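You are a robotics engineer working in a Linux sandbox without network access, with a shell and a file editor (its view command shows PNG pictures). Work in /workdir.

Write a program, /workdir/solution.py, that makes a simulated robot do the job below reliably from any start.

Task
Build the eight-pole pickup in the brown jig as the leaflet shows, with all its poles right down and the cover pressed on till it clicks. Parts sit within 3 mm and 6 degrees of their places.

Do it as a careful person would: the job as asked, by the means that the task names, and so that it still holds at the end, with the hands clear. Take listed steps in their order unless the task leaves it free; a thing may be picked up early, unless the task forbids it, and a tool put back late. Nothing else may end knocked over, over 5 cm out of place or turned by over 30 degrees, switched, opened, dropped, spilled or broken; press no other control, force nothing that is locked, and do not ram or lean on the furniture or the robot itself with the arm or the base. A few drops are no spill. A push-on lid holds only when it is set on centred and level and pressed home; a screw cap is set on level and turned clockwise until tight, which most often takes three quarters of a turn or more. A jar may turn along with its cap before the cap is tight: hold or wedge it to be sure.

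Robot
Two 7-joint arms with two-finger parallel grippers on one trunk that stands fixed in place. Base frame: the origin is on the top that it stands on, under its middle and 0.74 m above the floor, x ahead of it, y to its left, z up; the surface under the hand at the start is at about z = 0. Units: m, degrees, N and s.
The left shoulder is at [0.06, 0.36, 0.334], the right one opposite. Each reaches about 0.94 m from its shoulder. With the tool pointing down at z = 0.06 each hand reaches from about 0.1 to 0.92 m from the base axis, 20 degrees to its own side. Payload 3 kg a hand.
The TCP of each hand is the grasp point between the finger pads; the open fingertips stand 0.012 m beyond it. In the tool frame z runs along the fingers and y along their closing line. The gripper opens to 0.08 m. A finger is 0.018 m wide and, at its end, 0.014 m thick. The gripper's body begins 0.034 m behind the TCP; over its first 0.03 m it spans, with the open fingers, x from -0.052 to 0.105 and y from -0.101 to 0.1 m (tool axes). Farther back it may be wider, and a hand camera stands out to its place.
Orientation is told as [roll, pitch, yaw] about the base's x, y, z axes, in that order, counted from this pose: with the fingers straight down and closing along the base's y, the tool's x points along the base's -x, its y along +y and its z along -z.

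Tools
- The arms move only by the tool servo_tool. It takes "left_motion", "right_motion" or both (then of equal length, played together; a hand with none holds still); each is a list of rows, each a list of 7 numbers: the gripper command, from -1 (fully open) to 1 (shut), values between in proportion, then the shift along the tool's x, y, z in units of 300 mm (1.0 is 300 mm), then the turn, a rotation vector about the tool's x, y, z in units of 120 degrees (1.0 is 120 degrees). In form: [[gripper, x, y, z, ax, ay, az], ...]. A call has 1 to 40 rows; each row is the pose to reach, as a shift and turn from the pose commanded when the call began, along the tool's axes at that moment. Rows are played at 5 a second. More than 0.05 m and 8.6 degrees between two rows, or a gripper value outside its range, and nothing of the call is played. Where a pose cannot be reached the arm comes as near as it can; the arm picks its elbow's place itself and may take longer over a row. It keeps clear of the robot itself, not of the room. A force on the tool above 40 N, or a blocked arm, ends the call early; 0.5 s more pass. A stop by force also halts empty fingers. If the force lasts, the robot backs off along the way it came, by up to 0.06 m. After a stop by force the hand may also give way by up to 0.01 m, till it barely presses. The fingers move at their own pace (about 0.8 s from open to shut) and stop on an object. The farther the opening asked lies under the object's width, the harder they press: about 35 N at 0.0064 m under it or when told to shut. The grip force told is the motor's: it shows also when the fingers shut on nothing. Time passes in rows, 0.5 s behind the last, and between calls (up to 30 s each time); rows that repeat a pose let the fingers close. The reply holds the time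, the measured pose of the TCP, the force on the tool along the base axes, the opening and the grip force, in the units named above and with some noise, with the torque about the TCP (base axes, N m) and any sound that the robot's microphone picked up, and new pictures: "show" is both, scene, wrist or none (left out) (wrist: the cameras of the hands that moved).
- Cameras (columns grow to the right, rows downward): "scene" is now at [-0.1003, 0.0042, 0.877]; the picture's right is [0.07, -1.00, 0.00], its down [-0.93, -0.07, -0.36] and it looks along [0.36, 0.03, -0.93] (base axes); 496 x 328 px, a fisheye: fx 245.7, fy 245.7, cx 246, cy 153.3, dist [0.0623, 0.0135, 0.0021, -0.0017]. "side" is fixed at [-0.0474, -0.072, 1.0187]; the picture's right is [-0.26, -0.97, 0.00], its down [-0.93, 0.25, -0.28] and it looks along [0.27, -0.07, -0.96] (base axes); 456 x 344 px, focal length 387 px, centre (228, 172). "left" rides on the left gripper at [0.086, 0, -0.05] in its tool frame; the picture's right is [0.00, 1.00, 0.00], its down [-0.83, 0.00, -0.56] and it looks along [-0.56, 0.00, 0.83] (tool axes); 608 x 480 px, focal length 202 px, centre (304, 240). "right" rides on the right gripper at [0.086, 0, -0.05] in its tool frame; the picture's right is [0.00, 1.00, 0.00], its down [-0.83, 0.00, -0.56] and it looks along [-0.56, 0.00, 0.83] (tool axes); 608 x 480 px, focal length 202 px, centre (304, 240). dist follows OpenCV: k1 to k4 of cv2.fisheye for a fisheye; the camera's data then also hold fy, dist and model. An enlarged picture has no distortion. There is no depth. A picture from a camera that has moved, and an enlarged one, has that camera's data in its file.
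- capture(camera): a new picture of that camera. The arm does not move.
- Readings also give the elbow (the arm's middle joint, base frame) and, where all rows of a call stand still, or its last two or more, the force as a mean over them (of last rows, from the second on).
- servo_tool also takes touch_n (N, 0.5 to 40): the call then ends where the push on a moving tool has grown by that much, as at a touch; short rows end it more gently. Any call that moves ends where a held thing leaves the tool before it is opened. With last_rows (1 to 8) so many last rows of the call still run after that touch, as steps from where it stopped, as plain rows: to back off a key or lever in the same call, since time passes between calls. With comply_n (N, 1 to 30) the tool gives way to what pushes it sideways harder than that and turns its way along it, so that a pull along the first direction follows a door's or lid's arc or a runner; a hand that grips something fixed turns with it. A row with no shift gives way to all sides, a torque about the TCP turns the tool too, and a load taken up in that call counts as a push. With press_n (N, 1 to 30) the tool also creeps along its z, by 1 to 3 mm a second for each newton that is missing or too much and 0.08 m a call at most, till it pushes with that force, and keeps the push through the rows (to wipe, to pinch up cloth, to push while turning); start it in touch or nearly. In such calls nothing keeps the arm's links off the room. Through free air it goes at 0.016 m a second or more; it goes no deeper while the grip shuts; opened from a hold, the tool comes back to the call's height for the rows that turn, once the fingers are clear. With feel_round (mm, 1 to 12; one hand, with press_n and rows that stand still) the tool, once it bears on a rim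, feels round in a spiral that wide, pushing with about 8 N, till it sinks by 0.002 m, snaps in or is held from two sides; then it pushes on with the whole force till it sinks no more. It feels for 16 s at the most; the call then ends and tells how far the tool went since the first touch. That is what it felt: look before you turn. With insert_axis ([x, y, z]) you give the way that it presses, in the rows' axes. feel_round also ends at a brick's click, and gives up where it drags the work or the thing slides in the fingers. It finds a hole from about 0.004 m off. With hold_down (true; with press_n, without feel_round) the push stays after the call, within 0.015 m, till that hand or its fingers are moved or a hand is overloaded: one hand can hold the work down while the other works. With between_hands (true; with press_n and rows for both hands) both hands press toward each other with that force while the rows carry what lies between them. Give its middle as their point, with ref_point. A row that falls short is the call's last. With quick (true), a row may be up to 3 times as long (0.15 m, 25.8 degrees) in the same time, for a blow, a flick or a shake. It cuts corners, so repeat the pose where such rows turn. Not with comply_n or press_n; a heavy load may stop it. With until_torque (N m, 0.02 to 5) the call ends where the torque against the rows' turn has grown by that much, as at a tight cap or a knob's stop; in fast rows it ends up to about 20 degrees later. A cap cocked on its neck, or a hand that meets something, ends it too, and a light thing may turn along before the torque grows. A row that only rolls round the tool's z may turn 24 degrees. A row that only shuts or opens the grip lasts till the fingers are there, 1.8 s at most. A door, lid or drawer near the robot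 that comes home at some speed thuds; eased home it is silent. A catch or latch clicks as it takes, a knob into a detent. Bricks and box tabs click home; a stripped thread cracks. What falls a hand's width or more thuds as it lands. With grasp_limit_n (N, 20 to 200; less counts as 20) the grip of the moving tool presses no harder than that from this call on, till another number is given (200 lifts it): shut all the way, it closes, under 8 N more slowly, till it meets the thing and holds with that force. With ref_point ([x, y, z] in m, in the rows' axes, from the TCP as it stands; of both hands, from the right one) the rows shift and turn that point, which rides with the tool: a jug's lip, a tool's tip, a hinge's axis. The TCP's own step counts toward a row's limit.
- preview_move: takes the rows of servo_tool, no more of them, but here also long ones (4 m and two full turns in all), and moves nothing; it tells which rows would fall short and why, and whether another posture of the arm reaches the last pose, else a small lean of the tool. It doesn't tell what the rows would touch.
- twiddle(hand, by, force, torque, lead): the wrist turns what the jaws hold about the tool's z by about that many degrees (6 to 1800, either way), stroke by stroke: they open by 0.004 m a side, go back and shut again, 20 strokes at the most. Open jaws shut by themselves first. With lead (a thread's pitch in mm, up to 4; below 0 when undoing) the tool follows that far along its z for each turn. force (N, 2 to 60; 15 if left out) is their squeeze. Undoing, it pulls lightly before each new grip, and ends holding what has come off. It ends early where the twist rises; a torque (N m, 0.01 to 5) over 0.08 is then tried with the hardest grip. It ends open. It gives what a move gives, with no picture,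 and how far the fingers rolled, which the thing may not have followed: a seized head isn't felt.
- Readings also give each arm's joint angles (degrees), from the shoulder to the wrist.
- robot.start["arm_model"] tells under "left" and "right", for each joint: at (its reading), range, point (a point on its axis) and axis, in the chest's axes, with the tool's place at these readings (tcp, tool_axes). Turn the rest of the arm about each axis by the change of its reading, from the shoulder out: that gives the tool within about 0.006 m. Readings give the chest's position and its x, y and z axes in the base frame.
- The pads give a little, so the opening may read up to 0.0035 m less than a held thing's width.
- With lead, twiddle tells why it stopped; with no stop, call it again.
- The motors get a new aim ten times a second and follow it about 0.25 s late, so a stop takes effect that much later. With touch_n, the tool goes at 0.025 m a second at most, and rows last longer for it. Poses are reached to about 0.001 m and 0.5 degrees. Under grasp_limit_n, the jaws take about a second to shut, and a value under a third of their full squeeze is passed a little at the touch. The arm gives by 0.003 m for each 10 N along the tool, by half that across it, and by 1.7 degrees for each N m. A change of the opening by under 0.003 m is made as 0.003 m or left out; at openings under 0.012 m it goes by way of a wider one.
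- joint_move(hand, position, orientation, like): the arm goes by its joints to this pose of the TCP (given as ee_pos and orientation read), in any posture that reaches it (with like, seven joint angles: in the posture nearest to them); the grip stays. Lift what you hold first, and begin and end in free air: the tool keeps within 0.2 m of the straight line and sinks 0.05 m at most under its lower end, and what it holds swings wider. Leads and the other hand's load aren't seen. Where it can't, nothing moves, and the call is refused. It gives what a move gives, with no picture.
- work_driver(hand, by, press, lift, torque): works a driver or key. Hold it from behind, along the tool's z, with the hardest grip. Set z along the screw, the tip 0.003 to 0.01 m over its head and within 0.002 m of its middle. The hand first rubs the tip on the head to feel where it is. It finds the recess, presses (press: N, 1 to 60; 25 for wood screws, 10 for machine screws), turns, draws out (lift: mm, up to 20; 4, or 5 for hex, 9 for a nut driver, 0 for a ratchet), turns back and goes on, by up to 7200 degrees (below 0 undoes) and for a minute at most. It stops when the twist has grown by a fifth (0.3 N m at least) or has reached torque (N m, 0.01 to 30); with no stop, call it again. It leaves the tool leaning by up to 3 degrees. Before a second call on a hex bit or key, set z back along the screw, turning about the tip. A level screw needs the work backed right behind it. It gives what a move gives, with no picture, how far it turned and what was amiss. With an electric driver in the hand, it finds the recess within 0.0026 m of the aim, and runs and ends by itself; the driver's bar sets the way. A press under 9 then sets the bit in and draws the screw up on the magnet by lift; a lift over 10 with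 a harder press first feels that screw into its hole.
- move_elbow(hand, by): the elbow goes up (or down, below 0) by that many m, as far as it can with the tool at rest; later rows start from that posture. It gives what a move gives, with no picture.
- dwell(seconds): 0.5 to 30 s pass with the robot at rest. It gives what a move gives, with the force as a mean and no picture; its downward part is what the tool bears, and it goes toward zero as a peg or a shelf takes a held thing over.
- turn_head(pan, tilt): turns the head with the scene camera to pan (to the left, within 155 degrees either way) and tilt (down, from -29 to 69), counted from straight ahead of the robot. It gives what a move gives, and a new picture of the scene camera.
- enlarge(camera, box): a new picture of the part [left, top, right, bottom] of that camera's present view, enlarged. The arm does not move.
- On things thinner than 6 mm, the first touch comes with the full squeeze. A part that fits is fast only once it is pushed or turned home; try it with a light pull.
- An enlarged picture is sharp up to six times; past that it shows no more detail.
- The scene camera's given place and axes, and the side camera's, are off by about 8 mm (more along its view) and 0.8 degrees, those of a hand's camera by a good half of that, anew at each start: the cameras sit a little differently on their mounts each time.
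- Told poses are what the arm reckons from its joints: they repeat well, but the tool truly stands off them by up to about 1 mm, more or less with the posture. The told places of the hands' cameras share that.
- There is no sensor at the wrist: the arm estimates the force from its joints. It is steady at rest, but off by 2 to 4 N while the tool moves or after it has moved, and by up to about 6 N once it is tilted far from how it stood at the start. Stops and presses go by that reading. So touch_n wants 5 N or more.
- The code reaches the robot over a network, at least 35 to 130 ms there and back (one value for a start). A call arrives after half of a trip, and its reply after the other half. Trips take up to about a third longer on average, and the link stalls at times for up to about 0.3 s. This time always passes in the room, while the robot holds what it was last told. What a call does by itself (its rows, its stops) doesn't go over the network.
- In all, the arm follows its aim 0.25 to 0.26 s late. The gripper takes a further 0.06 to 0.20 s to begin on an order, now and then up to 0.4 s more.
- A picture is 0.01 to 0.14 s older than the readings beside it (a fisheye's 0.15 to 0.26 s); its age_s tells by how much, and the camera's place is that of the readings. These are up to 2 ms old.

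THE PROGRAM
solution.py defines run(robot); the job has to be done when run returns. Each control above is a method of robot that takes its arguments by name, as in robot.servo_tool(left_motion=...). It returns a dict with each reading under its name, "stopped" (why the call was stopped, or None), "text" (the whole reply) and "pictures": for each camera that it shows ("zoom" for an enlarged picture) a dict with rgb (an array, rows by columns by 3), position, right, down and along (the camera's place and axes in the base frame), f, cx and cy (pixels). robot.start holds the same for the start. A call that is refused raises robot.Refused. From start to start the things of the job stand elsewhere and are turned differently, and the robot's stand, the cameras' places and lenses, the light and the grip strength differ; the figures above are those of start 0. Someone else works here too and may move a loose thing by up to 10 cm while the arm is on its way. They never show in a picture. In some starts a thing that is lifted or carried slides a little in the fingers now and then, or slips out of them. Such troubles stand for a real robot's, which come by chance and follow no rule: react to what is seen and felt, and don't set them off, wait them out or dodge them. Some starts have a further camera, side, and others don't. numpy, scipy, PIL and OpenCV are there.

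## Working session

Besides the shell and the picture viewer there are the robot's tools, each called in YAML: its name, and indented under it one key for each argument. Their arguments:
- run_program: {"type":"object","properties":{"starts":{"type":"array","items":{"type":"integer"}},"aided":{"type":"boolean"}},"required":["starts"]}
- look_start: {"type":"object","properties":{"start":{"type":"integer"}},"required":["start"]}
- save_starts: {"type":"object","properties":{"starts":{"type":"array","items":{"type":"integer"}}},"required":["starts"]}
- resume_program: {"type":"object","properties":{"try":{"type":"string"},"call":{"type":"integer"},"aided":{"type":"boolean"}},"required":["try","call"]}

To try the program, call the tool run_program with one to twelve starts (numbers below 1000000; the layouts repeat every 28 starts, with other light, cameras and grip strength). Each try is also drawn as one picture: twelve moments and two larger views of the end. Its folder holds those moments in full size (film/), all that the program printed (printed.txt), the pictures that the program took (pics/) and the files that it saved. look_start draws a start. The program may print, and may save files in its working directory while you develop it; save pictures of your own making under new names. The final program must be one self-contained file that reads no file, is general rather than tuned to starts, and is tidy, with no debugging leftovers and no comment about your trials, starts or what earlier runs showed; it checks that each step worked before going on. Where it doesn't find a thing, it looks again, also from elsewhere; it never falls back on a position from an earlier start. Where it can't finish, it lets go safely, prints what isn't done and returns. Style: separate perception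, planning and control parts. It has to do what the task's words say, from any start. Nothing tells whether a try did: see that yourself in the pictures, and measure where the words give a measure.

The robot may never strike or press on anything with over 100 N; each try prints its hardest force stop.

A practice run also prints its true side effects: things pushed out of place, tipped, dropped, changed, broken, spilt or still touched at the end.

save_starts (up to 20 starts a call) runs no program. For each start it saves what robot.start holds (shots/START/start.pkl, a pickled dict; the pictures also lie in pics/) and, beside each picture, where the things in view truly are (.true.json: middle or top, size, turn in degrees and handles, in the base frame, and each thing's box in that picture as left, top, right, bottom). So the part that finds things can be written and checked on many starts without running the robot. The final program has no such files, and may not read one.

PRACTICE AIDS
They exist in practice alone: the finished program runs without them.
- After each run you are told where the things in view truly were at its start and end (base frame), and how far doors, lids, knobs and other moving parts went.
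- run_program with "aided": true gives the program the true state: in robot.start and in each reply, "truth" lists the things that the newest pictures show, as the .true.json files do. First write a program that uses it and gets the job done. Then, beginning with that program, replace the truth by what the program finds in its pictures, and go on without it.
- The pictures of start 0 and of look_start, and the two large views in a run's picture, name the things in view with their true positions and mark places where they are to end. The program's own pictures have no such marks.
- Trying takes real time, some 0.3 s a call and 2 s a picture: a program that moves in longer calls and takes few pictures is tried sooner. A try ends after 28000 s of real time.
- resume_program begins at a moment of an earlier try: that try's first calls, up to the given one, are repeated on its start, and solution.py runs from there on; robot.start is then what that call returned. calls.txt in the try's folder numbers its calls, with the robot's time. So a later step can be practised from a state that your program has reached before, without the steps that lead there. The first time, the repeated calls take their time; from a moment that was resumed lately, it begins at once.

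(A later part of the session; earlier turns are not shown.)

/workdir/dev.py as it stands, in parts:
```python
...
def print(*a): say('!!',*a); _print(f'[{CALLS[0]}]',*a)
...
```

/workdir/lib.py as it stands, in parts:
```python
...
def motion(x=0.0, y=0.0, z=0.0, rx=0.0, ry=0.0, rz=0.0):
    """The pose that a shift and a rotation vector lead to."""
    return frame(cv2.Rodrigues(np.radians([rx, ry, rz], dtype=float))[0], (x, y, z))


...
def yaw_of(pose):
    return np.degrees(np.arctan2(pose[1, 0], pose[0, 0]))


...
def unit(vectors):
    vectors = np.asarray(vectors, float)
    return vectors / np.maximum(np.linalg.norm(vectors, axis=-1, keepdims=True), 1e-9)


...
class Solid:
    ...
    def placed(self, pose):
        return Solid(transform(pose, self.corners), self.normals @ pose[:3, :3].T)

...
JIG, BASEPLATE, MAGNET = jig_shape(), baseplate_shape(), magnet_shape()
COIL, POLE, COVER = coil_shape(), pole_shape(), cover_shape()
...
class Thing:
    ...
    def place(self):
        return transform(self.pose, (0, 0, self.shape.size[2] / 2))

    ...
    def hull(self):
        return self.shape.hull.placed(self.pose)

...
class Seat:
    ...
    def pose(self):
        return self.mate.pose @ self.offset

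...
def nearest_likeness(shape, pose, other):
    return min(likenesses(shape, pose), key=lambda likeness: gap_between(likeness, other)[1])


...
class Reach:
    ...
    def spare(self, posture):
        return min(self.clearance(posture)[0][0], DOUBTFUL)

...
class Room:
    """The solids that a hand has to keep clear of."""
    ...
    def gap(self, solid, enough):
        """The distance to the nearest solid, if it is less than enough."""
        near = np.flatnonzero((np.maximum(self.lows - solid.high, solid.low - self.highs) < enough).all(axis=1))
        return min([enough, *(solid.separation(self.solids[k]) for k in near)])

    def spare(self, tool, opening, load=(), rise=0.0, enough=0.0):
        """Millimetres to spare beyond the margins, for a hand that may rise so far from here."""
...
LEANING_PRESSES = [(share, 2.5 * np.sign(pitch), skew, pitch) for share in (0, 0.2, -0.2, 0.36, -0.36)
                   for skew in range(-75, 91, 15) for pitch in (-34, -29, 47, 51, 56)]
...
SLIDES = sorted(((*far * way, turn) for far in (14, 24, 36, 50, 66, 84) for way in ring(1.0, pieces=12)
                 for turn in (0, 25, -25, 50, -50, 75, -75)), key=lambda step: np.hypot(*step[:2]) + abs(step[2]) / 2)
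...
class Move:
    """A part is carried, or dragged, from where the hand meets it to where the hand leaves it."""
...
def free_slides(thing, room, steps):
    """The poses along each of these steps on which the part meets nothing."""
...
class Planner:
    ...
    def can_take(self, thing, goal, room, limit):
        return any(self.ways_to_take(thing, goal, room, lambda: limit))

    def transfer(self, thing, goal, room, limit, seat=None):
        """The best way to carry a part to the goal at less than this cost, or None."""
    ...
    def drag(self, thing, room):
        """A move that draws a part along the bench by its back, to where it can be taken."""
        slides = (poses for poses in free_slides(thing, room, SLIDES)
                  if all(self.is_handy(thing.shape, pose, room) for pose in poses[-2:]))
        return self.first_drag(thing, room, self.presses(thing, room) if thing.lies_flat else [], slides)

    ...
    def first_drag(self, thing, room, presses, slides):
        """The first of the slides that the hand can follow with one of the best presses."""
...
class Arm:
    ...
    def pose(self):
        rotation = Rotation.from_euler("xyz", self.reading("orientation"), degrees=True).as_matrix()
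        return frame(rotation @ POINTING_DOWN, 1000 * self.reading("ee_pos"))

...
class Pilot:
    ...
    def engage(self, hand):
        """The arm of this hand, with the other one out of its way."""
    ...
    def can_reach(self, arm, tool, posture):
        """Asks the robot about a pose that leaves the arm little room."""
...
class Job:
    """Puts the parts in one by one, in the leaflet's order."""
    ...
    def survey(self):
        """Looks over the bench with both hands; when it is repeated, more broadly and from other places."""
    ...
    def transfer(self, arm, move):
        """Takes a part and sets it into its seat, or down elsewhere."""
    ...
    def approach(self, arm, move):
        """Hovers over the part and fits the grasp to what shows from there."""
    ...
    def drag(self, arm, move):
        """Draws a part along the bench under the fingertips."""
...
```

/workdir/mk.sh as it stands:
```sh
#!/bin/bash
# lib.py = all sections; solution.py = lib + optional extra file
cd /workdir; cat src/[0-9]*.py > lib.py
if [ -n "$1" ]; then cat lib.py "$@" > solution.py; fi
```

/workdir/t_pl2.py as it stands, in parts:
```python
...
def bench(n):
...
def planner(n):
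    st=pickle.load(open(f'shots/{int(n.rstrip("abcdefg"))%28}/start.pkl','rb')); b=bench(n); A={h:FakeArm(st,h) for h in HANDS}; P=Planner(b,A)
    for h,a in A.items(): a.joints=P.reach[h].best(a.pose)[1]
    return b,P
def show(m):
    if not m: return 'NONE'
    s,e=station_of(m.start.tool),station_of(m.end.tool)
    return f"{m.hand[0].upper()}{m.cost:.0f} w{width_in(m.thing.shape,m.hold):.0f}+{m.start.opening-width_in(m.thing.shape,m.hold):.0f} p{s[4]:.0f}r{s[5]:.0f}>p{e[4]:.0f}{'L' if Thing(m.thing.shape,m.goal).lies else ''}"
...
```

resume_program:
  try: "034_start180"
  call: 167

```text
start 180: the program ran to its end; ended at 971 s after 599 calls; force stops 0; side effects: none; picture: runs/038_start180/film.png
truly, at the start (base frame, m): brass baseplate middle [0.241, -0.094, 0.009], turned 109.0 degrees; flat ceramic magnet middle [0.233, -0.301, 0.003], turned 96.0 degrees; wound copper coil middle [0.114, -0.045, 0.006], turned 107.0 degrees; wound copper coil middle [0.457, -0.078, 0.006], turned -88.0 degrees; steel pole piece middle [0.337, -0.271, 0.012], turned -78.0 degrees; steel pole piece middle [0.308, -0.318, 0.012], turned 97.0 degrees; steel pole piece middle [0.355, -0.393, 0.012], turned -107.0 degrees; steel pole piece middle [0.418, -0.382, 0.012], turned 101.0 degrees; steel pole piece middle [0.44, -0.146, 0.012], turned 4.0 degrees; steel pole piece middle [0.307, -0.366, 0.012], turned 116.0 degrees; cream pickup cover middle [0.384, -0.078, 0.008], turned 86.0 degrees; pickup leaflet middle [0.594, -0.119, 0.133], turned -88.0 degrees; carton leaflet middle [0.504, -0.72, 0.133], turned -90.0 degrees; boxed tuner set middle [0.3, -0.575, 0.017], turned -90.0 degrees; boxed pickup middle [0.225, -0.46, 0.018],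 turned 0.0 degrees; boxed knob set middle [0.3, -0.7, 0.015], turned -90.0 degrees
truly, at the end (base frame, m): brass baseplate middle [0.325, -0.196, 0.023], turned 90.0 degrees; flat ceramic magnet middle [0.325, -0.196, 0.019], turned 90.0 degrees; wound copper coil middle [0.337, -0.196, 0.028], turned 89.0 degrees; wound copper coil middle [0.313, -0.195, 0.028], turned 90.0 degrees; steel pole piece middle [0.313, -0.167, 0.028], turned -78.0 degrees; steel pole piece middle [0.313, -0.224, 0.028], turned 97.0 degrees; steel pole piece middle [0.337, -0.205, 0.028], turned -108.0 degrees; steel pole piece middle [0.338, -0.187, 0.028], turned 149.0 degrees; steel pole piece middle [0.337, -0.224, 0.028], turned 106.0 degrees; steel pole piece middle [0.314, -0.186, 0.028], turned 7.0 degrees; steel pole piece middle [0.337, -0.168, 0.028], turned 128.0 degrees; steel pole piece middle [0.313, -0.205, 0.028], turned -7.0 degrees; cream pickup cover middle [0.325, -0.196, 0.029], turned 90.0 degrees; pickup leaflet middle [0.594, -0.119, 0.133], turned -88.0 degrees; brown shipping carton back top flap middle [0.204, -0.78, 0.011], turned to 0.0 degrees (shut 90.0, open 0.0); boxed bridge middle [0.3, -0.82, 0.014], turned -90.0 degrees
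truly, parts that move: brown shipping carton front top flap turns from 90 (shut) to 0 (open) degrees: 0 at the start, 0 to 0 on the way, 0 at the end; brown shipping carton left bottom flap turns from 90 (shut) to 0 (open) degrees: 0 at the start, 0 to 0 on the way, 0 at the end; brown shipping carton left top flap turns from 90 (shut) to 0 (open) degrees: 0 at the start, 0 to 0 on the way, 0 at the end; brown shipping carton back top flap turns from 90 (shut) to 0 (open) degrees: 0 at the start, 0 to 0 on the way, 0 at the end
[44] Setback: the baseplate cannot be reached in its seat.
[119] Setback: the magnet is not where it was.
[215] Setback: the magnet is not where it was.
[378] Setback: the left arm finds no way to [240. -55.  21.].
[597] The pickup is built.
real 1233 calls 599
```

```bash
cd /workdir; grep -n "SURVEY\|MOVE\|!!\|SITS" runs/038_start180/trace.txt | cut -c1-330 | head -32
```

```text
15:[44] SURVEY True (324.32,-195.68,0.00) yaw 90.03 tilt [0. 0.] [('cover', 384.0, -79.0, 8.0, 0.58), ('coil', 457.0, -78.0, 6.0, 0.55), ('coil', 63.0, 40.0, 6.0, 0.54), ('pole', 417.0, -382.0, 12.0, 0.7), ('pole', 355.0, -394.0, 12.0, 0.61), ('pole', 307.0, -367.0, 12.0, 0.56), ('pole', 216.0, -170.0, 12.0, 0.56), ('pole', 141.
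16:[44] !! Setback: the baseplate cannot be reached in its seat.
25:[98] SURVEY True (324.32,-195.68,0.00) yaw 90.03 tilt [0. 0.] [('cover', 383.0, -79.0, 8.0, 0.75), ('coil', 456.0, -78.0, 6.0, 0.68), ('coil', 63.0, 40.0, 6.0, 0.61), ('pole', 306.0, -367.0, 12.0, 0.75), ('pole', 216.0, -169.0, 12.0, 0.71), ('pole', 308.0, -319.0, 12.0, 0.7), ('pole', 336.0, -272.0, 12.0, 0.7), ('pole', 417.0
26:[98] MOVE baseplate ('left', 'baseplate', 'relay', 0.8, '[ 324. -191.   27.  -90.    0.    0.]', np.float64(57.6), '[ 205. -256.   14.  180.   -0.    0.]')
45:[116] MOVE baseplate ('left', 'magnet', 'relay', 0.3, '[ 325. -197.   31.  -90.    1.   -1.]', np.float64(22.8), '[300. -55.  15. -90.  -0.   0.]')
49:[119] !! Setback: the magnet is not where it was.
59:[175] SURVEY True (324.53,-194.84,0.00) yaw 89.85 tilt [0. 0.] [('cover', 384.0, -78.0, 8.0, 0.66), ('baseplate', 199.0, -255.0, 9.0, 0.76), ('coil', 63.0, 41.0, 6.0, 0.64), ('coil', 456.0, -78.0, 6.0, 0.63), ('pole', 417.0, -382.0, 12.0, 0.67), ('pole', 216.0, -169.0, 12.0, 0.65), ('pole', 336.0, -271.0, 12.0, 0.64), ('pole'
60:[175] MOVE baseplate ('left', 'baseplate', 'seat', 0.9, '[ 204. -255.   14.  180.   -0.    0.]', np.float64(57.6), '[ 325. -190.   28.  -90.   -0.   -0.]')
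95:[208] SITS baseplate True rel [ 0.22  0.21 -0.  ]
96:[208] MOVE magnet ('left', 'magnet', 'relay', 1.0, '[ 198. -256.   19. -180.  -10.   -1.]', np.float64(22.8), '[ 200. -255.   17. -135.  -10.   -0.]')
100:[215] !! Setback: the magnet is not where it was.
110:[271] SURVEY True (324.68,-194.54,0.00) yaw 89.99 tilt [ 0. -0.] [('cover', 384.0, -78.0, 8.0, 0.64), ('coil', 456.0, -77.0, 6.0, 0.61), ('coil', 63.0, 41.0, 6.0, 0.48), ('pole', 417.0, -381.0, 12.0, 0.72), ('pole', 355.0, -392.0, 12.0, 0.71), ('pole', 307.0, -366.0, 12.0, 0.67), ('pole', 337.0, -271.0, 12.0, 0.61), ('pole',
116:[275] SITS magnet True rel [0.66 0.64 0.  ]
117:[275] MOVE coil ('left', 'pole', 'relay', 0.4, '[ 440. -146.   27.  -30.   -0.    0.]', np.float64(20.5), '[300. -75.  27. -30.  -0.   0.]')
134:[291] MOVE coil ('left', 'coil', 'drag', 2.4, '[460. -78.  26.   2. -22.   0.]', 36.0, '[ 415. -154.   26.  -73.  -22.    0.]')
142:[298] MOVE coil ('left', 'coil', 'seat', 1.8, '[ 434. -142.   19.   26.   -0.    0.]', np.float64(33.5), '[ 313. -215.   47.  -90.    0.   -0.]')
170:[322] SITS coil True rel [0.69 0.28 0.  ]
171:[322] MOVE coil ('right', 'coil', 'drag', 14.5, '[  52.   71.   27. -128.  -29.    0.]', 0.0, '[ 109.  104.   27. -128.  -29.    0.]')
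188:[339] MOVE coil ('right', 'coil', 'seat', 5.4, '[111.  91.  22. 109.  30.  -0.]', np.float64(33.5), '[ 336. -175.   50.   90.   30.    0.]')
190:[341] MOVE coil ('right', 'coil', 'seat', 5.7, '[109.  99.  22. 109.  30.  -0.]', np.float64(33.5), '[ 336. -167.   50.   90.   30.    0.]')
192:[343] MOVE coil ('right', 'coil', 'seat', 8.5, '[109.  99.  21. -71. -20.   0.]', np.float64(33.5), '[ 336. -167.   50.  -90.  -20.   -0.]')
194:[345] MOVE coil ('right', 'coil', 'seat', 8.9, '[109.  99.  22. -71. -27.   0.]', np.float64(33.5), '[ 336. -167.   50.  -90.  -27.   -0.]')
196:[347] MOVE coil ('left', 'coil', 'relay', 15.5, '[111.  91.  21. 109.  20.  -0.]', np.float64(33.5), '[240. -55.  21. -90.  20.  -0.]')
225:[378] !! Setback: the left arm finds no way to [240. -55.  21.].
226:[378] MOVE coil ('left', 'coil', 'seat', 0.7, '[160. -16.  19. 180.  -0.   0.]', np.float64(33.5), '[ 336. -195.   47.  -90.    0.   -0.]')
255:[403] SITS coil True rel [ 0.26 -0.18  0.  ]
256:[403] MOVE pole ('left', 'pole', 'seat', 0.2, '[ 337. -271.   27.  -90.   -0.    0.]', np.float64(20.5), '[ 313. -168.   55.  -89.   -0.    0.]')
286:[429] SITS pole True rel [-0.34 -0.36 -0.  ]
287:[429] MOVE pole ('left', 'pole', 'seat', 0.2, '[300. -75.  27. -90.   0.  -0.]', np.float64(20.5), '[ 313. -186.   55.  -90.    0.   -0.]')
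309:[447] SITS pole True rel [-0.26  0.18  0.  ]
310:[447] MOVE pole ('left', 'pole', 'seat', 0.2, '[ 216. -168.   27. -105.   -0.    0.]', np.float64(20.5), '[ 313. -204.   55.  -90.    0.   -0.]')
334:[467] SITS pole True rel [ 0.26 -0.45 -0.  ]
```

```bash
cd /workdir; sed -n 171,228p runs/038_start180/trace.txt | cut -c1-235
```

```text
[322] MOVE coil ('right', 'coil', 'drag', 14.5, '[  52.   71.   27. -128.  -29.    0.]', 0.0, '[ 109.  104.   27. -128.  -29.    0.]')
[324]    l follow t=596 [280.5 -99.8 330.    0.2  -0.    0. ] err [0.5 0.2 0. ] F [ 1.6  0.7 -0.2] w 29.2    
[325]    l jump t=598 [453. 444. 425.   0.  -1.   0.] True q [-11. -29.  -1. 134.  -0.  74. -12.] dq 1 w 29.2 
[326]    r jump t=601 [ 350. -500.  330.   -0.   15.   -0.] True q [-23. -32.   1. 148.  -6.  78. -21.] dq 0 w 79.6 
[327]    SHORT 1 [  52.   71.   27. -128.  -29.    0.] row 4, 5 (row 4: the arm would meet the robot's body; short by 0.102 m and 19.0 degrees; another posture of the arm reaches the last pose)
[328]    SHORT 1 [  52.   71.   79. -128.  -29.    0.] row 4, 5 (row 4: the arm would meet the robot's body; short by 0.092 m and 17.0 degrees; another posture of the arm reaches the last pose)
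[329]    r jump t=603 [ 403. -413.  301.   35.   14.    8.] True q [-11. -24.   4. 146.  -3.  74. -40.] dq 1 w 79.6 
[330]    r jump t=605 [366. -93. 190. 133.  -7.  20.] True q [ 23.  -0.  16. 139.   5.  62. -99.] dq 8 w 79.6 
[331]    r jump t=608 [  51.   71.   57. -128.  -29.   -0.] True q [  69.   24.   16.  133.   12.   49. -156.] dq 3 w 79.6 
[333]    r follow t=610 [  51.2   71.    57.2 -128.5  -28.7   -0.1] err [-0.43  0.05 -0.22] F [ 0.6 -4.   2.6] w 0.0    
[333]    arrived q [  69.   24.   16.  133.   12.   49. -156.] planned [  71.   28.   14.  131.   13.   46. -157.] clear [13.]
[334]   sighting coil sup 0.40 n 328 moved [-0.56  0.13  0.01 -0.    0.    0.24] f 721
[335]    r follow t=612 [  51.8   70.7   27.3 -128.1  -28.8   -0.1] err [0.22 0.39 3.44] F [ 1.6 -3.8  2.6] w 0.0 {'touch_n': 6.0} NO stopped in row 10 (right hand): the force on the tool changed by as much as was asked; the commanded 
[336]    r follow t=614 [  51.9   70.8   27.4 -128.1  -28.8   -0.1] err [0.32 0.49 3.54] F [ 1.9 -3.7  2.9] w 0.0 {'touch_n': 6.0} NO stopped in row 2 (right hand): the force on the tool changed by as much as was asked; the commanded p
[337]    r follow t=619 [ 108.4  104.3   27.2 -128.5  -28.9   -0.1] err [-0.39  0.35 -0.2 ] F [-3.2 -3.2  6.7] w 0.0 {'press_n': 8.0}   
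[338]    r follow t=620 [ 109.   103.8   54.7 -128.5  -28.9   -0.1] err [ 0.56 -0.47 -2.76] F [ 1.1 -4.9 -0.3] w 0.0    
[339]   sighting coil sup 0.50 n 329 moved [  1.37 -10.42   0.01  -0.     0.    -2.12] f 478
[339] MOVE coil ('right', 'coil', 'seat', 5.4, '[111.  91.  22. 109.  30.  -0.]', np.float64(33.5), '[ 336. -175.   50.   90.   30.    0.]')
[341]    SHORT 1 [111.  91.  74. 109.  30.  -0.] row 3, 4 (row 3: the arm would meet the other arm; short by 0.001 m and 3.0 degrees; no clear posture reaches the last pose from here; it does with the tool turned by [4.0, -12.0, 8.0] d
[341] MOVE coil ('right', 'coil', 'seat', 5.7, '[109.  99.  22. 109.  30.  -0.]', np.float64(33.5), '[ 336. -167.   50.   90.   30.    0.]')
[343]    SHORT 1 [109.  99.  74. 109.  30.  -0.] row 3, 4 (row 3: the arm would meet the other arm; short by 0.002 m and 12.0 degrees; no clear posture reaches the last pose from here; it does with the tool turned by [4.0, -12.0, 8.0] 
[343] MOVE coil ('right', 'coil', 'seat', 8.5, '[109.  99.  21. -71. -20.   0.]', np.float64(33.5), '[ 336. -167.   50.  -90.  -20.   -0.]')
[345]    SHORT 1 [109.  99.  73. -71. -20.   0.] row 2 (row 2: the arm would meet the other arm; short by 0.01 m and 29.0 degrees; no clear posture reaches the last pose from here; it does with the tool turned by [-5.0, 13.0, -5.0] deg
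[345] MOVE coil ('right', 'coil', 'seat', 8.9, '[109.  99.  22. -71. -27.   0.]', np.float64(33.5), '[ 336. -167.   50.  -90.  -27.   -0.]')
[347]    SHORT 1 [109.  99.  74. -71. -27.   0.] row 1, 2 (row 1: the arm would meet the other arm; short by 0.002 m and 5.0 degrees; no clear posture reaches the last pose from here; it does with the tool turned by [7.0, 12.0, -5.0] d
[347] MOVE coil ('left', 'coil', 'relay', 15.5, '[111.  91.  21. 109.  20.  -0.]', np.float64(33.5), '[240. -55.  21. -90.  20.  -0.]')
[348]    SHORT 8 [ 350. -500.  330.    0.   15.    0.] row 5, 6, 7, 8 (row 5: joint 2, 4 at its end (1 is at the shoulder); short by 0.034 m and 11.0 degrees; another posture of the arm reaches the last pose)
[349]    SHORT 8 [ 350. -500.  330.    0.   15.    0.] row 5, 6, 7, 8 (row 5: joint 2, 4 at its end (1 is at the shoulder); short by 0.019 m and 6.0 degrees; another posture of the arm reaches the last pose)
[350]    r jump t=656 [ 108.  104.  145. -128.  -29.   -0.] True q [  62.   17.   18.  125.    9.   64. -157.] dq 1 w 0.0 
[351]    r jump t=657 [ 227.   58.  178. -164.  -23.   12.] True q [  48.   10.   18.  128.    7.   66. -137.] dq 2 w 0.0 
[352]    r jump t=660 [ 426. -218.  268.  101.    4.   19.] True q [ 15. -10.   6. 138.   0.  72. -79.] dq 2 w 0.0 
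[353]    r jump t=662 [ 349. -500.  330.   -0.   15.   -0.] True q [-23. -32.   1. 148.  -6.  78. -21.] dq 0 w 0.0 
[355]    r follow t=663 [ 349.7 -500.   329.8   -0.1   15.1   -0.1] err [-0.3  0.  -0.2] F [ 1.8 -0.5  1. ] w 0.0    
[356]    r jump t=665 [ 226. -781.  439.  -46.    0.    0.] True q [  8. -46. -56. 121. -36.  89.   8.] dq 2 w 0.0 
[357]    l jump t=668 [ 280. -100.  329.    0.   -0.    0.] True q [ 47.  -6.  17. 126.   2.  60.  63.] dq 2 w 29.2 
[361]    l follow t=674 [111.6  91.   57.1 109.4  20.1   0.1] err [ 0.24 -0.03  0.21] F [ 1.5 -0.4  0.3] w 33.1    
[361]    arrived q [145.  13. -52. 161. 163.   8.  42.] planned [  32.   18.   35.  161. -154.   18.  -33.] clear [-15.]
[362]   sighting coil sup 0.76 n 265 moved [-0.46 -0.07  0.2  -0.    0.   -0.14] f 635
[363]    l follow t=676 [111.7  91.   30.2 109.4  20.    0.1] err [0.09 0.3  0.31] F [1.4 0.3 1.5] w 33.1    
[364]    l follow t=678 [111.8  91.3  21.4 109.4  20.    0.1] err [0.19 0.6  0.05] F [ 0.7 -0.5  1.1] w 33.1 {'touch_n': 8.0}   
[365]    l follow t=680 [111.3  90.8  21.4 109.4  20.1   0.1] err [-0.33  0.04  0.04] F [ 1.1 -0.4  0.5] w 20.5    
[366]    l follow t=681 [111.6  90.8  63.9 109.5  20.    0.1] err [-0.03  0.04 -0.54] F [-0.9  0.6 -1.1] w 20.5    
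[367]    SHORT 16 [240. -55.  73. -90.  20.  -0.] row 1, 2, 9, 10, 11, 12, 13, 14, 15, 16 (row 1: the arm would meet the robot's body; short by 0.005 m and 0.0 degrees; another posture of the arm reaches the last pose)
[368]    SHORT 16 [240. -55.  73. -90.  20.  -0.] row 1, 2, 9, 10, 11, 12, 13, 14, 15, 16 (row 1: the arm would meet the robot's body; short by 0.005 m and 0.0 degrees; another posture of the arm reaches the last pose)
[369]    l follow t=684 [111.6  90.8  63.8 109.4  20.    0.1] err [-0.03  0.03 -0.59] F [-0.9  0.6 -1.1] w 20.5    
[370]    l follow t=685 [111.8  90.5  64.7 109.4  20.    0.1] err [ 0.17 -0.27  0.26] F [-0.6 -0.4 -0.7] w 20.5    
[372]    l follow t=689 [180.3 -15.1  64.7   0.2  19.9   0.3] err [ 0.3  -0.05  0.26] F [-0.1 -0.8 -0.1] w 20.5    
[372]    arrived q [122.  21. -50. 147.  58.  43.  22.] planned [ 53.  22.  16. 148.  34.  23.  35.] clear [60.]
[373]    l follow t=692 [179.9 -14.8  25.3   0.3  19.9   0.3] err [-0.1   0.25 -0.13] F [ 0.4 -0.2 -0.3] w 20.5 {'touch_n': 6.0}   
[374]    l follow t=694 [180.2 -15.3  21.1   0.3  20.    0.2] err [ 0.2  -0.25  4.67] F [0.4 1.4 1.5] w 20.5 {'touch_n': 6.0} NO stopped in row 5 (left hand): the force on the tool changed by as much as was asked; the commanded pose no
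[375]    l follow t=695 [180.2 -15.5  21.1  -0.1  19.9  -0. ] err [ 0.2  -0.45  4.67] F [0.5 0.8 0.4] w 20.5 {'touch_n': 6.0} NO stopped in row 4 (left hand): the force on the tool changed by as much as was asked; the commanded pose no
[376]    l follow t=697 [180.2 -15.5  21.1  -0.1  19.9  -0. ] err [0. 0. 0.] F [0.6 0.8 0.1] w 29.5    
[377]    l follow t=698 [180.7 -14.8  56.9  -0.1  19.9  -0.1] err [0.5  0.7  0.02] F [0.1 0.7 0.1] w 29.5    
[378]   sighting coil sup 0.72 n 268 moved [ 0.2  -0.73 -0.18 -0.    0.   -0.13] f 564
[378] !! Setback: the left arm finds no way to [240. -55.  21.].
[378] MOVE coil ('left', 'coil', 'seat', 0.7, '[160. -16.  19. 180.  -0.   0.]', np.float64(33.5), '[ 336. -195.   47.  -90.    0.   -0.]')
[379]    SHORT 12 [160. -16.  71. 180.  -0.   0.] row 7, 8, 9, 10, 11, 12 (row 7: joint 7 at its end (1 is at the shoulder); short by 0.0 m and 58.0 degrees; another posture of the arm reaches the last pose)
[380]    SHORT 13 [160. -16.  71. 180.  -0.   0.] row 8, 9, 10, 11, 12, 13 (row 8: the arm would meet the robot's body; short by 0.0 m and 57.0 degrees; another posture of the arm reaches the last pose)
```

```bash
cd /workdir; cat > x_stage.py <<'E'

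def stage(job, shape, targets, dry=False):
    """practice only: bring a part into a corner"""
    b, P = job.bench, job.planner
    for target in targets:
        for thing in sorted((t for t in b.loose if t.shape is shape), key=lambda t: np.linalg.norm(t.pose[:2,3]-target[:2,3])):
            room = Room(b, [thing])
            if room.gap(shape.hull.placed(target), 5) < 4: continue
            goal = Thing(shape, target)
            if P.drag(goal, room) or P.can_take(goal, target, room, 25): continue
            presses = [p for p in P.presses(goal, room, LEANING_PRESSES) if P.reach[p[1]].spare(p[3].posture) > -3]
            if not presses: continue
            out = -unit(presses[0][3].tool[:2, 2])
            steps = sorted((s for s in SLIDES if not s[2] and out @ s[:2] > 50), key=lambda s: -out @ s[:2])
            for poses in itertools.islice(free_slides(goal, room, steps), 5):
                m = P.first_drag(goal, room, presses, [poses])
                if not m: continue
                far = Thing(shape, m.goal)
                t = P.transfer(thing, m.goal, room, 22)
                if not t: continue
                if dry: return target, m, t
                arm = job.pilot.engage(t.hand); P.hand = t.hand
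                if not all(job.pilot.can_reach(arm, s.tool, s.posture) for s in (t.start, t.end)): continue
                job.approach(arm, t); job.transfer(arm, t)
                thing.pose = nearest_likeness(shape, thing.pose, m.goal)
                back = Move(m.hand, thing, m.hold, m.end, m.start, target, 0, drags=True)
                arm = job.pilot.engage(back.hand); P.hand = back.hand
                job.approach(arm, back); job.drag(arm, back)
                print('STAGED', shape.name, thing.place.round(), round(yaw_of(thing.pose)))
                return True

def targets_for(radii):
    return [motion(60 + r*np.cos(np.radians(a)), -360 + r*np.sin(np.radians(a)), rz=a + 90 + t) for r in radii for a in (10, 25, 0, 40, -15) for t in (0, 12, -12)]

_build = Job.build
def _staged(job):
    job.survey()
    kind = int(abs(job.bench.jig.pose[1, 3])) // 10 % 2
    try:
        for shape, radii in [(COIL, (106, 110, 116)), (MAGNET, (120, 124))][::1 if kind else -1]:
            if stage(job, shape, targets_for(radii)): break
        else: return print('NOT STAGED')
    except Setback as s: print('staging:', s); job.grip = None
    _build(job)
Job.build = _staged
E
cat > t_st.py <<'E'
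from t_pl2 import *
from multiprocessing import Pool
exec(open('x_stage.py').read())
class J: pass
def one(k):
    j=J(); j.bench,j.planner=planner(f'{k}g'); kind=int(abs(j.bench.jig.pose[1,3]))//10%2
    for shape,radii in [(COIL,(106,110,116)),(MAGNET,(120,124))][::1 if kind else -1]:
        r=stage(j,shape,targets_for(radii),True)
        if r: return k,round(j.bench.jig.pose[1,3]),shape.name,r[0][:2,3].round(),show(r[1]),show(r[2])
    return k,None
for r in Pool(2).imap(one,range(0,28,2)): print(*r,flush=True)
E
timeout 560 ./py t_st.py
```

```text
0 -196 coil [ 160. -314.] L21 w88+-88 p-34r0>p-34 L4 w22+11 p-10r0>p-10
2 -397 coil [ 149. -285.] L21 w79+-79 p-34r0>p-34 R15 w22+11 p40r0>p40
4 -195 coil [ 170. -360.] L25 w88+-88 p51r0>p51 L12 w22+11 p-0r0>p-0
6 -196 coil [ 168. -341.] L26 w92+-92 p56r0>p56 L5 w22+11 p10r0>p10
8 -196 coil [ 166. -360.] L26 w92+-92 p56r0>p56 L7 w22+11 p-20r0>p-20
10 -195 coil [ 160. -314.] L24 w89+-89 p56r0>p56 L6 w22+11 p20r0>p20
12 -196 coil [ 160. -314.] L37 w64+-64 p56r0>p56 L3 w22+11 p-10r0>p-10
14 None
16 -195 coil [ 165. -311.] L21 w79+-79 p-34r0>p-34 L3 w22+11 p20r0>p20
18 -195 coil [ 156. -315.] L26 w92+-92 p56r0>p56 L6 w22+11 p20r0>p20
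20 -195 coil [ 168. -341.] L37 w45+-45 p56r0>p56 L4 w22+11 p-10r0>p-10
22 None
24 -196 coil [ 166. -360.] L26 w92+-92 p56r0>p56 L7 w22+11 p-20r0>p-20
26 -194 coil [ 166. -388.] L19 w88+-88 p-34r0>p-34 L8 w22+11 p30r0>p30
```

```bash
cd /workdir; sed -i 's|    kind = int(abs(job.bench.jig.pose\[1, 3\])) // 10 % 2|    kind = job.robot.start["head pan, tilt"][0] < -33|' x_stage.py; grep -n "kind =" x_stage.py; ./mk.sh dev.py x_stage.py
```

```text
38:    kind = job.robot.start["head pan, tilt"][0] < -33
```

run_program:
  starts: [0,4,6,8,10,18]
  aided: true

```text
start 0: the program ran to its end; ended at 870 s after 705 calls; force stops 0; side effects: none; picture: runs/039_start0/film.png
truly, at the start (base frame, m): brass baseplate middle [0.246, -0.26, 0.009], turned 130.0 degrees; flat ceramic magnet middle [0.143, -0.117, 0.003], turned -122.0 degrees; wound copper coil middle [0.225, -0.043, 0.006], turned 2.0 degrees; wound copper coil middle [0.111, -0.219, 0.006], turned 71.0 degrees; steel pole piece middle [0.341, -0.415, 0.012], turned -29.0 degrees; steel pole piece middle [0.435, -0.035, 0.012], turned -109.0 degrees; steel pole piece middle [0.454, -0.104, 0.012], turned 95.0 degrees; steel pole piece middle [0.281, -0.369, 0.012], turned 123.0 degrees; steel pole piece middle [0.346, -0.313, 0.012], turned 35.0 degrees; steel pole piece middle [0.389, -0.189, 0.012], turned -40.0 degrees; cream pickup cover middle [0.34, -0.066, 0.008], turned -6.0 degrees; boxed tuner set middle [0.3, -0.575, 0.017], turned -90.0 degrees; pickup leaflet middle [0.581, -0.15, 0.133], turned -90.0 degrees; carton leaflet middle [0.504, -0.72, 0.133], turned -90.0 degrees; boxed knob set middle [0.3, -0.7, 0.015], turned -90.0 degrees; boxed pickup middle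 [0.225, -0.46, 0.018], turned 0.0 degrees
truly, at the end (base frame, m): brass baseplate middle [0.326, -0.194, 0.023], turned 90.0 degrees; flat ceramic magnet middle [0.326, -0.195, 0.019], turned -90.0 degrees; wound copper coil middle [0.315, -0.194, 0.028], turned 90.0 degrees; wound copper coil middle [0.338, -0.194, 0.028], turned -90.0 degrees; steel pole piece middle [0.338, -0.223, 0.028], turned -31.0 degrees; steel pole piece middle [0.338, -0.185, 0.028], turned -127.0 degrees; steel pole piece middle [0.338, -0.204, 0.028], turned 78.0 degrees; steel pole piece middle [0.314, -0.204, 0.028], turned 33.0 degrees; steel pole piece middle [0.315, -0.223, 0.028], turned -169.0 degrees; cream pickup cover middle [0.326, -0.194, 0.029], turned 90.0 degrees; pickup leaflet middle [0.581, -0.15, 0.133], turned -90.0 degrees; brown shipping carton back top flap middle [0.204, -0.78, 0.011], turned to 0.0 degrees (shut 90.0, open 0.0); boxed bridge middle [0.3, -0.82, 0.014], turned -90.0 degrees; boxed knob set middle [0.3, -0.7, 0.015], turned -90.0 degrees; brown shipping carton back wall middle [0.115, -0.78, 0.011], turned to 178.0 degrees (shut 90.0, open 0.0)
truly, parts that move: brown shipping carton left top flap turns from 90 (shut) to 0 (open) degrees: 0 at the start, 0 to 0 on the way, 0 at the end; brown shipping carton back top flap turns from 90 (shut) to 0 (open) degrees: 0 at the start, 0 to 0 on the way, 0 at the end; brown shipping carton left wall turns from 90 (shut) to 0 (open) degrees: 2 at the start, 2 to 2 on the way, 2 at the end; brown shipping carton back wall turns from 90 (shut) to 0 (open) degrees: 178 at the start, 178 to 178 on the way, 178 at the end; brown shipping carton front top flap turns from 90 (shut) to 0 (open) degrees: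 0 at the start, 0 to 0 on the way, 0 at the end
[79] STAGED coil [ 160. -314.    6.] 127
[410] Setback: the pole does not sit right.
[513] Setback: the pole does not sit right.
[700] The pickup is built.
real 1753 calls 702

start 4: the program ran to its end; ended at 529 s after 435 calls; force stops 0; side effects: none; picture: runs/039_start4/film.png
truly, at the start (base frame, m): brass baseplate middle [0.242, -0.058, 0.009], turned 90.0 degrees; flat ceramic magnet middle [0.107, -0.237, 0.003], turned 37.0 degrees; wound copper coil middle [0.082, -0.135, 0.006], turned 75.0 degrees; wound copper coil middle [0.447, -0.131, 0.006], turned -87.0 degrees; steel pole piece middle [0.164, -0.098, 0.012], turned 34.0 degrees; steel pole piece middle [0.403, -0.36, 0.012], turned 23.0 degrees; steel pole piece middle [0.307, -0.34, 0.012], turned 38.0 degrees; steel pole piece middle [0.379, -0.225, 0.012], turned 154.0 degrees; steel pole piece middle [0.245, -0.273, 0.012], turned 132.0 degrees; steel pole piece middle [0.216, -0.161, 0.012], turned 177.0 degrees; steel pole piece middle [0.244, -0.211, 0.012], turned 175.0 degrees; steel pole piece middle [0.366, -0.288, 0.012], turned -95.0 degrees; cream pickup cover middle [0.357, -0.063, 0.008], turned 115.0 degrees; pickup leaflet middle [0.585, -0.16, 0.133], turned -90.0 degrees; boxed pickup middle [0.225, -0.46, 0.018], turned 0.0 degrees; boxed tuner set middle [0.3, -0.575, 0.017], turned -90.0 degrees
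truly, at the end (base frame, m): brass baseplate middle [0.326, -0.196, 0.023], turned 90.0 degrees; flat ceramic magnet middle [0.326, -0.196, 0.019], turned 90.0 degrees; wound copper coil middle [0.315, -0.196, 0.028], turned 90.0 degrees; wound copper coil middle [0.338, -0.195, 0.028], turned -90.0 degrees; steel pole piece middle [0.338, -0.224, 0.028], turned 51.0 degrees; steel pole piece middle [0.338, -0.205, 0.028], turned 23.0 degrees; steel pole piece middle [0.338, -0.186, 0.028], turned 38.0 degrees; steel pole piece middle [0.314, -0.168, 0.028], turned 157.0 degrees; steel pole piece middle [0.314, -0.225, 0.028], turned 132.0 degrees; steel pole piece middle [0.314, -0.205, 0.028], turned -168.0 degrees; steel pole piece middle [0.314, -0.187, 0.028], turned 174.0 degrees; steel pole piece middle [0.338, -0.167, 0.028], turned -95.0 degrees; cream pickup cover middle [0.326, -0.196, 0.029], turned 90.0 degrees; pickup leaflet middle [0.585, -0.16, 0.133], turned -90.0 degrees; brown shipping carton back top flap middle [0.204, -0.78, 0.011], turned to 0.0 degrees (shut 90.0, open 0.0); boxed bridge middle [0.3, -0.82, 0.014], turned -90.0 degrees
truly, parts that move: brown shipping carton back top flap turns from 90 (shut) to 0 (open) degrees: 0 at the start, 0 to 0 on the way, 0 at the end; brown shipping carton left top flap turns from 90 (shut) to 0 (open) degrees: 0 at the start, 0 to 0 on the way, 0 at the end; brown shipping carton left wall turns from 90 (shut) to 0 (open) degrees: 2 at the start, 2 to 2 on the way, 2 at the end
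[84] staging: the left arm finds no way to [ 260. -333.   19.]
[430] The pickup is built.
real 1066 calls 432

start 6: the program ran to its end; ended at 618 s after 523 calls; force stops 0; side effects: none; picture: runs/039_start6/film.png
truly, at the start (base frame, m): brass baseplate middle [0.159, -0.086, 0.009], turned -174.0 degrees; flat ceramic magnet middle [0.17, -0.178, 0.003], turned -62.0 degrees; wound copper coil middle [0.274, -0.325, 0.006], turned -19.0 degrees; wound copper coil middle [0.449, -0.083, 0.006], turned -109.0 degrees; steel pole piece middle [0.39, -0.348, 0.012], turned 167.0 degrees; steel pole piece middle [0.458, -0.359, 0.012], turned -32.0 degrees; steel pole piece middle [0.375, -0.169, 0.012], turned 34.0 degrees; steel pole piece middle [0.367, -0.3, 0.012], turned 96.0 degrees; cream pickup cover middle [0.353, -0.075, 0.008], turned -4.0 degrees; pickup leaflet middle [0.593, -0.162, 0.133], turned -90.0 degrees; carton leaflet middle [0.504, -0.72, 0.133], turned -90.0 degrees; boxed tuner set middle [0.3, -0.575, 0.017], turned -90.0 degrees; hardware leaflet middle [0.614, 0.38, 0.133], turned -90.0 degrees; teal guitar body middle [0.346, 0.221, 0.035], turned -90.0 degrees; boxed pickup middle [0.225, -0.46, 0.018], turned 0.0 degrees; boxed knob set middle [0.3, -0.7, 0.015], turned -90.0 degrees
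truly, at the end (base frame, m): brass baseplate middle [0.325, -0.196, 0.023], turned 90.0 degrees; flat ceramic magnet middle [0.325, -0.195, 0.019], turned -89.0 degrees; wound copper coil middle [0.314, -0.195, 0.028], turned -90.0 degrees; wound copper coil middle [0.337, -0.195, 0.028], turned 90.0 degrees; steel pole piece middle [0.314, -0.224, 0.028], turned 168.0 degrees; steel pole piece middle [0.338, -0.223, 0.028], turned 163.0 degrees; steel pole piece middle [0.338, -0.166, 0.028], turned 102.0 degrees; steel pole piece middle [0.338, -0.204, 0.028], turned -60.0 degrees; steel pole piece middle [0.338, -0.186, 0.028], turned 68.0 degrees; steel pole piece middle [0.314, -0.167, 0.028], turned 35.0 degrees; steel pole piece middle [0.314, -0.205, 0.028], turned 96.0 degrees; steel pole piece middle [0.314, -0.186, 0.028], turned 79.0 degrees; cream pickup cover middle [0.325, -0.196, 0.029], turned -90.0 degrees; pickup leaflet middle [0.593, -0.162, 0.133], turned -90.0 degrees; brown shipping carton back top flap middle [0.204, -0.78, 0.011], turned to 0.0 degrees (shut 90.0, open 0.0); boxed bridge middle [0.3, -0.82, 0.014], turned -90.0 degrees
truly, parts that move: brown shipping carton left top flap turns from 90 (shut) to 0 (open) degrees: 0 at the start, 0 to 0 on the way, 0 at the end; brown shipping carton front top flap turns from 90 (shut) to 0 (open) degrees: 0 at the start, 0 to 0 on the way, 0 at the end; brown shipping carton back top flap turns from 90 (shut) to 0 (open) degrees: 0 at the start, 0 to 0 on the way, 0 at the end; brown shipping carton left wall turns from 90 (shut) to 0 (open) degrees: 2 at the start, 2 to 2 on the way, 2 at the end; brown shipping carton left bottom flap turns from 90 (shut) to 0 (open) degrees: 0 at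 the start, 0 to 0 on the way, 0 at the end
[81] STAGED magnet [ 155. -279.    3.] 119
[198] Setback: the magnet is not where it was.
[521] The pickup is built.
real 1230 calls 523

start 8: the program ran to its end; ended at 673 s after 528 calls; force stops 0; side effects: none; picture: runs/039_start8/film.png
truly, at the start (base frame, m): brass baseplate middle [0.111, -0.163, 0.009], turned 62.0 degrees; flat ceramic magnet middle [0.142, -0.267, 0.003], turned 73.0 degrees; wound copper coil middle [0.216, -0.273, 0.006], turned -136.0 degrees; wound copper coil middle [0.326, -0.366, 0.006], turned -150.0 degrees; steel pole piece middle [0.445, -0.029, 0.012], turned 164.0 degrees; steel pole piece middle [0.419, -0.096, 0.012], turned -2.0 degrees; steel pole piece middle [0.284, -0.273, 0.012], turned -159.0 degrees; steel pole piece middle [0.401, -0.152, 0.012], turned -73.0 degrees; steel pole piece middle [0.269, -0.199, 0.012], turned 39.0 degrees; steel pole piece middle [0.408, -0.125, 0.012], turned -96.0 degrees; cream pickup cover middle [0.336, -0.061, 0.008], turned -4.0 degrees; pickup leaflet middle [0.581, -0.196, 0.133], turned -89.0 degrees; boxed tuner set middle [0.3, -0.575, 0.017], turned -90.0 degrees; carton leaflet middle [0.504, -0.72, 0.133], turned -90.0 degrees; boxed pickup middle [0.225, -0.46, 0.018], turned 0.0 degrees; boxed knob set middle [0.3, -0.7, 0.015], turned -90.0 degrees
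truly, at the end (base frame, m): brass baseplate middle [0.325, -0.196, 0.023], turned 90.0 degrees; flat ceramic magnet middle [0.324, -0.196, 0.019], turned 90.0 degrees; wound copper coil middle [0.312, -0.195, 0.028], turned -90.0 degrees; wound copper coil middle [0.336, -0.195, 0.028], turned -90.0 degrees; steel pole piece middle [0.336, -0.186, 0.028], turned -2.0 degrees; steel pole piece middle [0.312, -0.224, 0.028], turned -43.0 degrees; steel pole piece middle [0.336, -0.224, 0.028], turned -15.0 degrees; steel pole piece middle [0.336, -0.167, 0.028], turned -154.0 degrees; steel pole piece middle [0.312, -0.167, 0.028], turned -79.0 degrees; steel pole piece middle [0.336, -0.205, 0.028], turned 23.0 degrees; steel pole piece middle [0.312, -0.205, 0.028], turned -150.0 degrees; steel pole piece middle [0.312, -0.186, 0.028], turned -97.0 degrees; cream pickup cover middle [0.325, -0.196, 0.029], turned -90.0 degrees; pickup leaflet middle [0.581, -0.196, 0.133], turned -89.0 degrees; brown shipping carton back top flap middle [0.204, -0.78, 0.011], turned to 0.0 degrees (shut 90.0, open 0.0); boxed bridge middle [0.3, -0.82, 0.014], turned -90.0 degrees
truly, parts that move: brown shipping carton left top flap turns from 90 (shut) to 0 (open) degrees: 0 at the start, 0 to 0 on the way, 0 at the end; brown shipping carton back top flap turns from 90 (shut) to 0 (open) degrees: 0 at the start, 0 to 0 on the way, 0 at the end; brown shipping carton left wall turns from 90 (shut) to 0 (open) degrees: 2 at the start, 2 to 2 on the way, 2 at the end
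[50] staging: the coil is not where it was
[184] Setback: the magnet does not sit right.
[447] Setback: the pole has to be taken in another way.
[526] The pickup is built.
real 1307 calls 528

start 10: the program ran to its end; ended at 663 s after 546 calls; force stops 0; side effects: none; picture: runs/039_start10/film.png
truly, at the start (base frame, m): brass baseplate middle [0.19, -0.087, 0.009], turned 85.0 degrees; flat ceramic magnet middle [0.253, -0.306, 0.003], turned -5.0 degrees; wound copper coil middle [0.187, -0.239, 0.006], turned -148.0 degrees; wound copper coil middle [0.431, -0.106, 0.006], turned -87.0 degrees; steel pole piece middle [0.37, -0.175, 0.012], turned -10.0 degrees; steel pole piece middle [0.376, -0.413, 0.012], turned -69.0 degrees; steel pole piece middle [0.269, -0.222, 0.012], turned -77.0 degrees; steel pole piece middle [0.208, -0.353, 0.012], turned -169.0 degrees; steel pole piece middle [0.262, -0.41, 0.012], turned 33.0 degrees; steel pole piece middle [0.259, -0.111, 0.012], turned -44.0 degrees; steel pole piece middle [0.261, -0.364, 0.012], turned 5.0 degrees; cream pickup cover middle [0.352, -0.067, 0.008], turned -1.0 degrees; pickup leaflet middle [0.587, -0.134, 0.133], turned -90.0 degrees; boxed tuner set middle [0.3, -0.575, 0.017], turned -90.0 degrees; boxed pickup middle [0.225, -0.46, 0.018], turned 0.0 degrees; carton leaflet middle [0.504, -0.72, 0.133], turned -90.0 degrees
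truly, at the end (base frame, m): brass baseplate middle [0.326, -0.195, 0.023], turned 90.0 degrees; flat ceramic magnet middle [0.326, -0.196, 0.019], turned 90.0 degrees; wound copper coil middle [0.337, -0.195, 0.028], turned -90.0 degrees; wound copper coil middle [0.314, -0.195, 0.028], turned -90.0 degrees; steel pole piece middle [0.338, -0.224, 0.028], turned -52.0 degrees; steel pole piece middle [0.338, -0.205, 0.028], turned 176.0 degrees; steel pole piece middle [0.314, -0.205, 0.028], turned -45.0 degrees; steel pole piece middle [0.315, -0.224, 0.028], turned 22.0 degrees; cream pickup cover middle [0.326, -0.195, 0.029], turned -90.0 degrees; pickup leaflet middle [0.587, -0.134, 0.133], turned -90.0 degrees; brown shipping carton back top flap middle [0.204, -0.78, 0.011], turned to 0.0 degrees (shut 90.0, open 0.0); boxed bridge middle [0.3, -0.82, 0.014], turned -90.0 degrees; boxed knob set middle [0.3, -0.7, 0.015], turned -90.0 degrees; brown shipping carton back wall middle [0.115, -0.78, 0.011], turned to 178.0 degrees (shut 90.0, open 0.0)
truly, parts that move: brown shipping carton left top flap turns from 90 (shut) to 0 (open) degrees: 0 at the start, 0 to 0 on the way, 0 at the end; brown shipping carton front top flap turns from 90 (shut) to 0 (open) degrees: 0 at the start, 0 to 0 on the way, 0 at the end; brown shipping carton left wall turns from 90 (shut) to 0 (open) degrees: 2 at the start, 2 to 2 on the way, 2 at the end; brown shipping carton back top flap turns from 90 (shut) to 0 (open) degrees: 0 at the start, 0 to 0 on the way, 0 at the end; brown shipping carton back wall turns from 90 (shut) to 0 (open) degrees: 178 at the start, 178 to 178 on the way, 178 at the end; brown shipping carton left bottom flap turns from 90 (shut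) to 0 (open) degrees: 0 at the start, 0 to 0 on the way, 0 at the end; brown shipping carton front bottom flap turns from 90 (shut) to 0 (open) degrees: 0 at the start, 0 to 0 on the way, 0 at the end
[82] STAGED coil [ 160. -312.    6.] 115
[439] Setback: the pole is not where it was.
[544] The pickup is built.
real 1408 calls 546

start 18: the program ran to its end; ended at 572 s after 489 calls; force stops 0; side effects: none; picture: runs/039_start18/film.png
truly, at the start (base frame, m): brass baseplate middle [0.231, -0.081, 0.009], turned -103.0 degrees; flat ceramic magnet middle [0.23, -0.356, 0.003], turned 7.0 degrees; wound copper coil middle [0.253, -0.255, 0.006], turned 135.0 degrees; wound copper coil middle [0.414, -0.061, 0.006], turned 96.0 degrees; steel pole piece middle [0.304, -0.014, 0.012], turned 145.0 degrees; steel pole piece middle [0.33, -0.281, 0.012], turned -111.0 degrees; steel pole piece middle [0.198, -0.324, 0.012], turned 170.0 degrees; steel pole piece middle [0.278, -0.181, 0.012], turned -112.0 degrees; steel pole piece middle [0.236, -0.342, 0.012], turned 145.0 degrees; steel pole piece middle [0.151, -0.07, 0.012], turned -104.0 degrees; steel pole piece middle [0.4, -0.156, 0.012], turned 141.0 degrees; cream pickup cover middle [0.333, -0.092, 0.008], turned 4.0 degrees; boxed tuner set middle [0.3, -0.575, 0.017], turned -90.0 degrees; boxed pickup middle [0.225, -0.46, 0.018], turned 0.0 degrees; pickup leaflet middle [0.59, -0.237, 0.133], turned -89.0 degrees; brown shipping carton left top flap middle [0.2, -0.6, 0.008], turned to 0.0 degrees (shut 90.0, open 0.0)
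truly, at the end (base frame, m): brass baseplate middle [0.326, -0.196, 0.023], turned -90.0 degrees; flat ceramic magnet middle [0.326, -0.196, 0.019], turned -90.0 degrees; wound copper coil middle [0.314, -0.196, 0.028], turned 90.0 degrees; wound copper coil middle [0.337, -0.196, 0.028], turned 90.0 degrees; steel pole piece middle [0.337, -0.168, 0.028], turned 145.0 degrees; steel pole piece middle [0.314, -0.205, 0.028], turned -112.0 degrees; steel pole piece middle [0.338, -0.206, 0.028], turned -91.0 degrees; steel pole piece middle [0.338, -0.224, 0.028], turned 137.0 degrees; steel pole piece middle [0.314, -0.167, 0.028], turned -112.0 degrees; steel pole piece middle [0.314, -0.224, 0.028], turned 174.0 degrees; steel pole piece middle [0.337, -0.186, 0.028], turned -88.0 degrees; steel pole piece middle [0.314, -0.187, 0.028], turned 141.0 degrees; cream pickup cover middle [0.326, -0.196, 0.029], turned -90.0 degrees; pickup leaflet middle [0.59, -0.237, 0.133], turned -89.0 degrees; brown shipping carton back top flap middle [0.204, -0.78, 0.011], turned to 0.0 degrees (shut 90.0, open 0.0); boxed bridge middle [0.3, -0.82, 0.014], turned -90.0 degrees
truly, parts that move: brown shipping carton left top flap turns from 90 (shut) to 0 (open) degrees: 0 at the start, 0 to 0 on the way, 0 at the end; brown shipping carton back top flap turns from 90 (shut) to 0 (open) degrees: 0 at the start, 0 to 0 on the way, 0 at the end; brown shipping carton left wall turns from 90 (shut) to 0 (open) degrees: 2 at the start, 2 to 2 on the way, 2 at the end
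[80] staging: the magnet has not followed the fingers
[172] Setback: the left arm finds no way to [ 153. -261.   20.].
[194] Setback: the left arm finds no way to [ 157. -258.   21.].
[279] Setback: the coil has to be taken in another way.
[484] The pickup is built.
real 1108 calls 486
```

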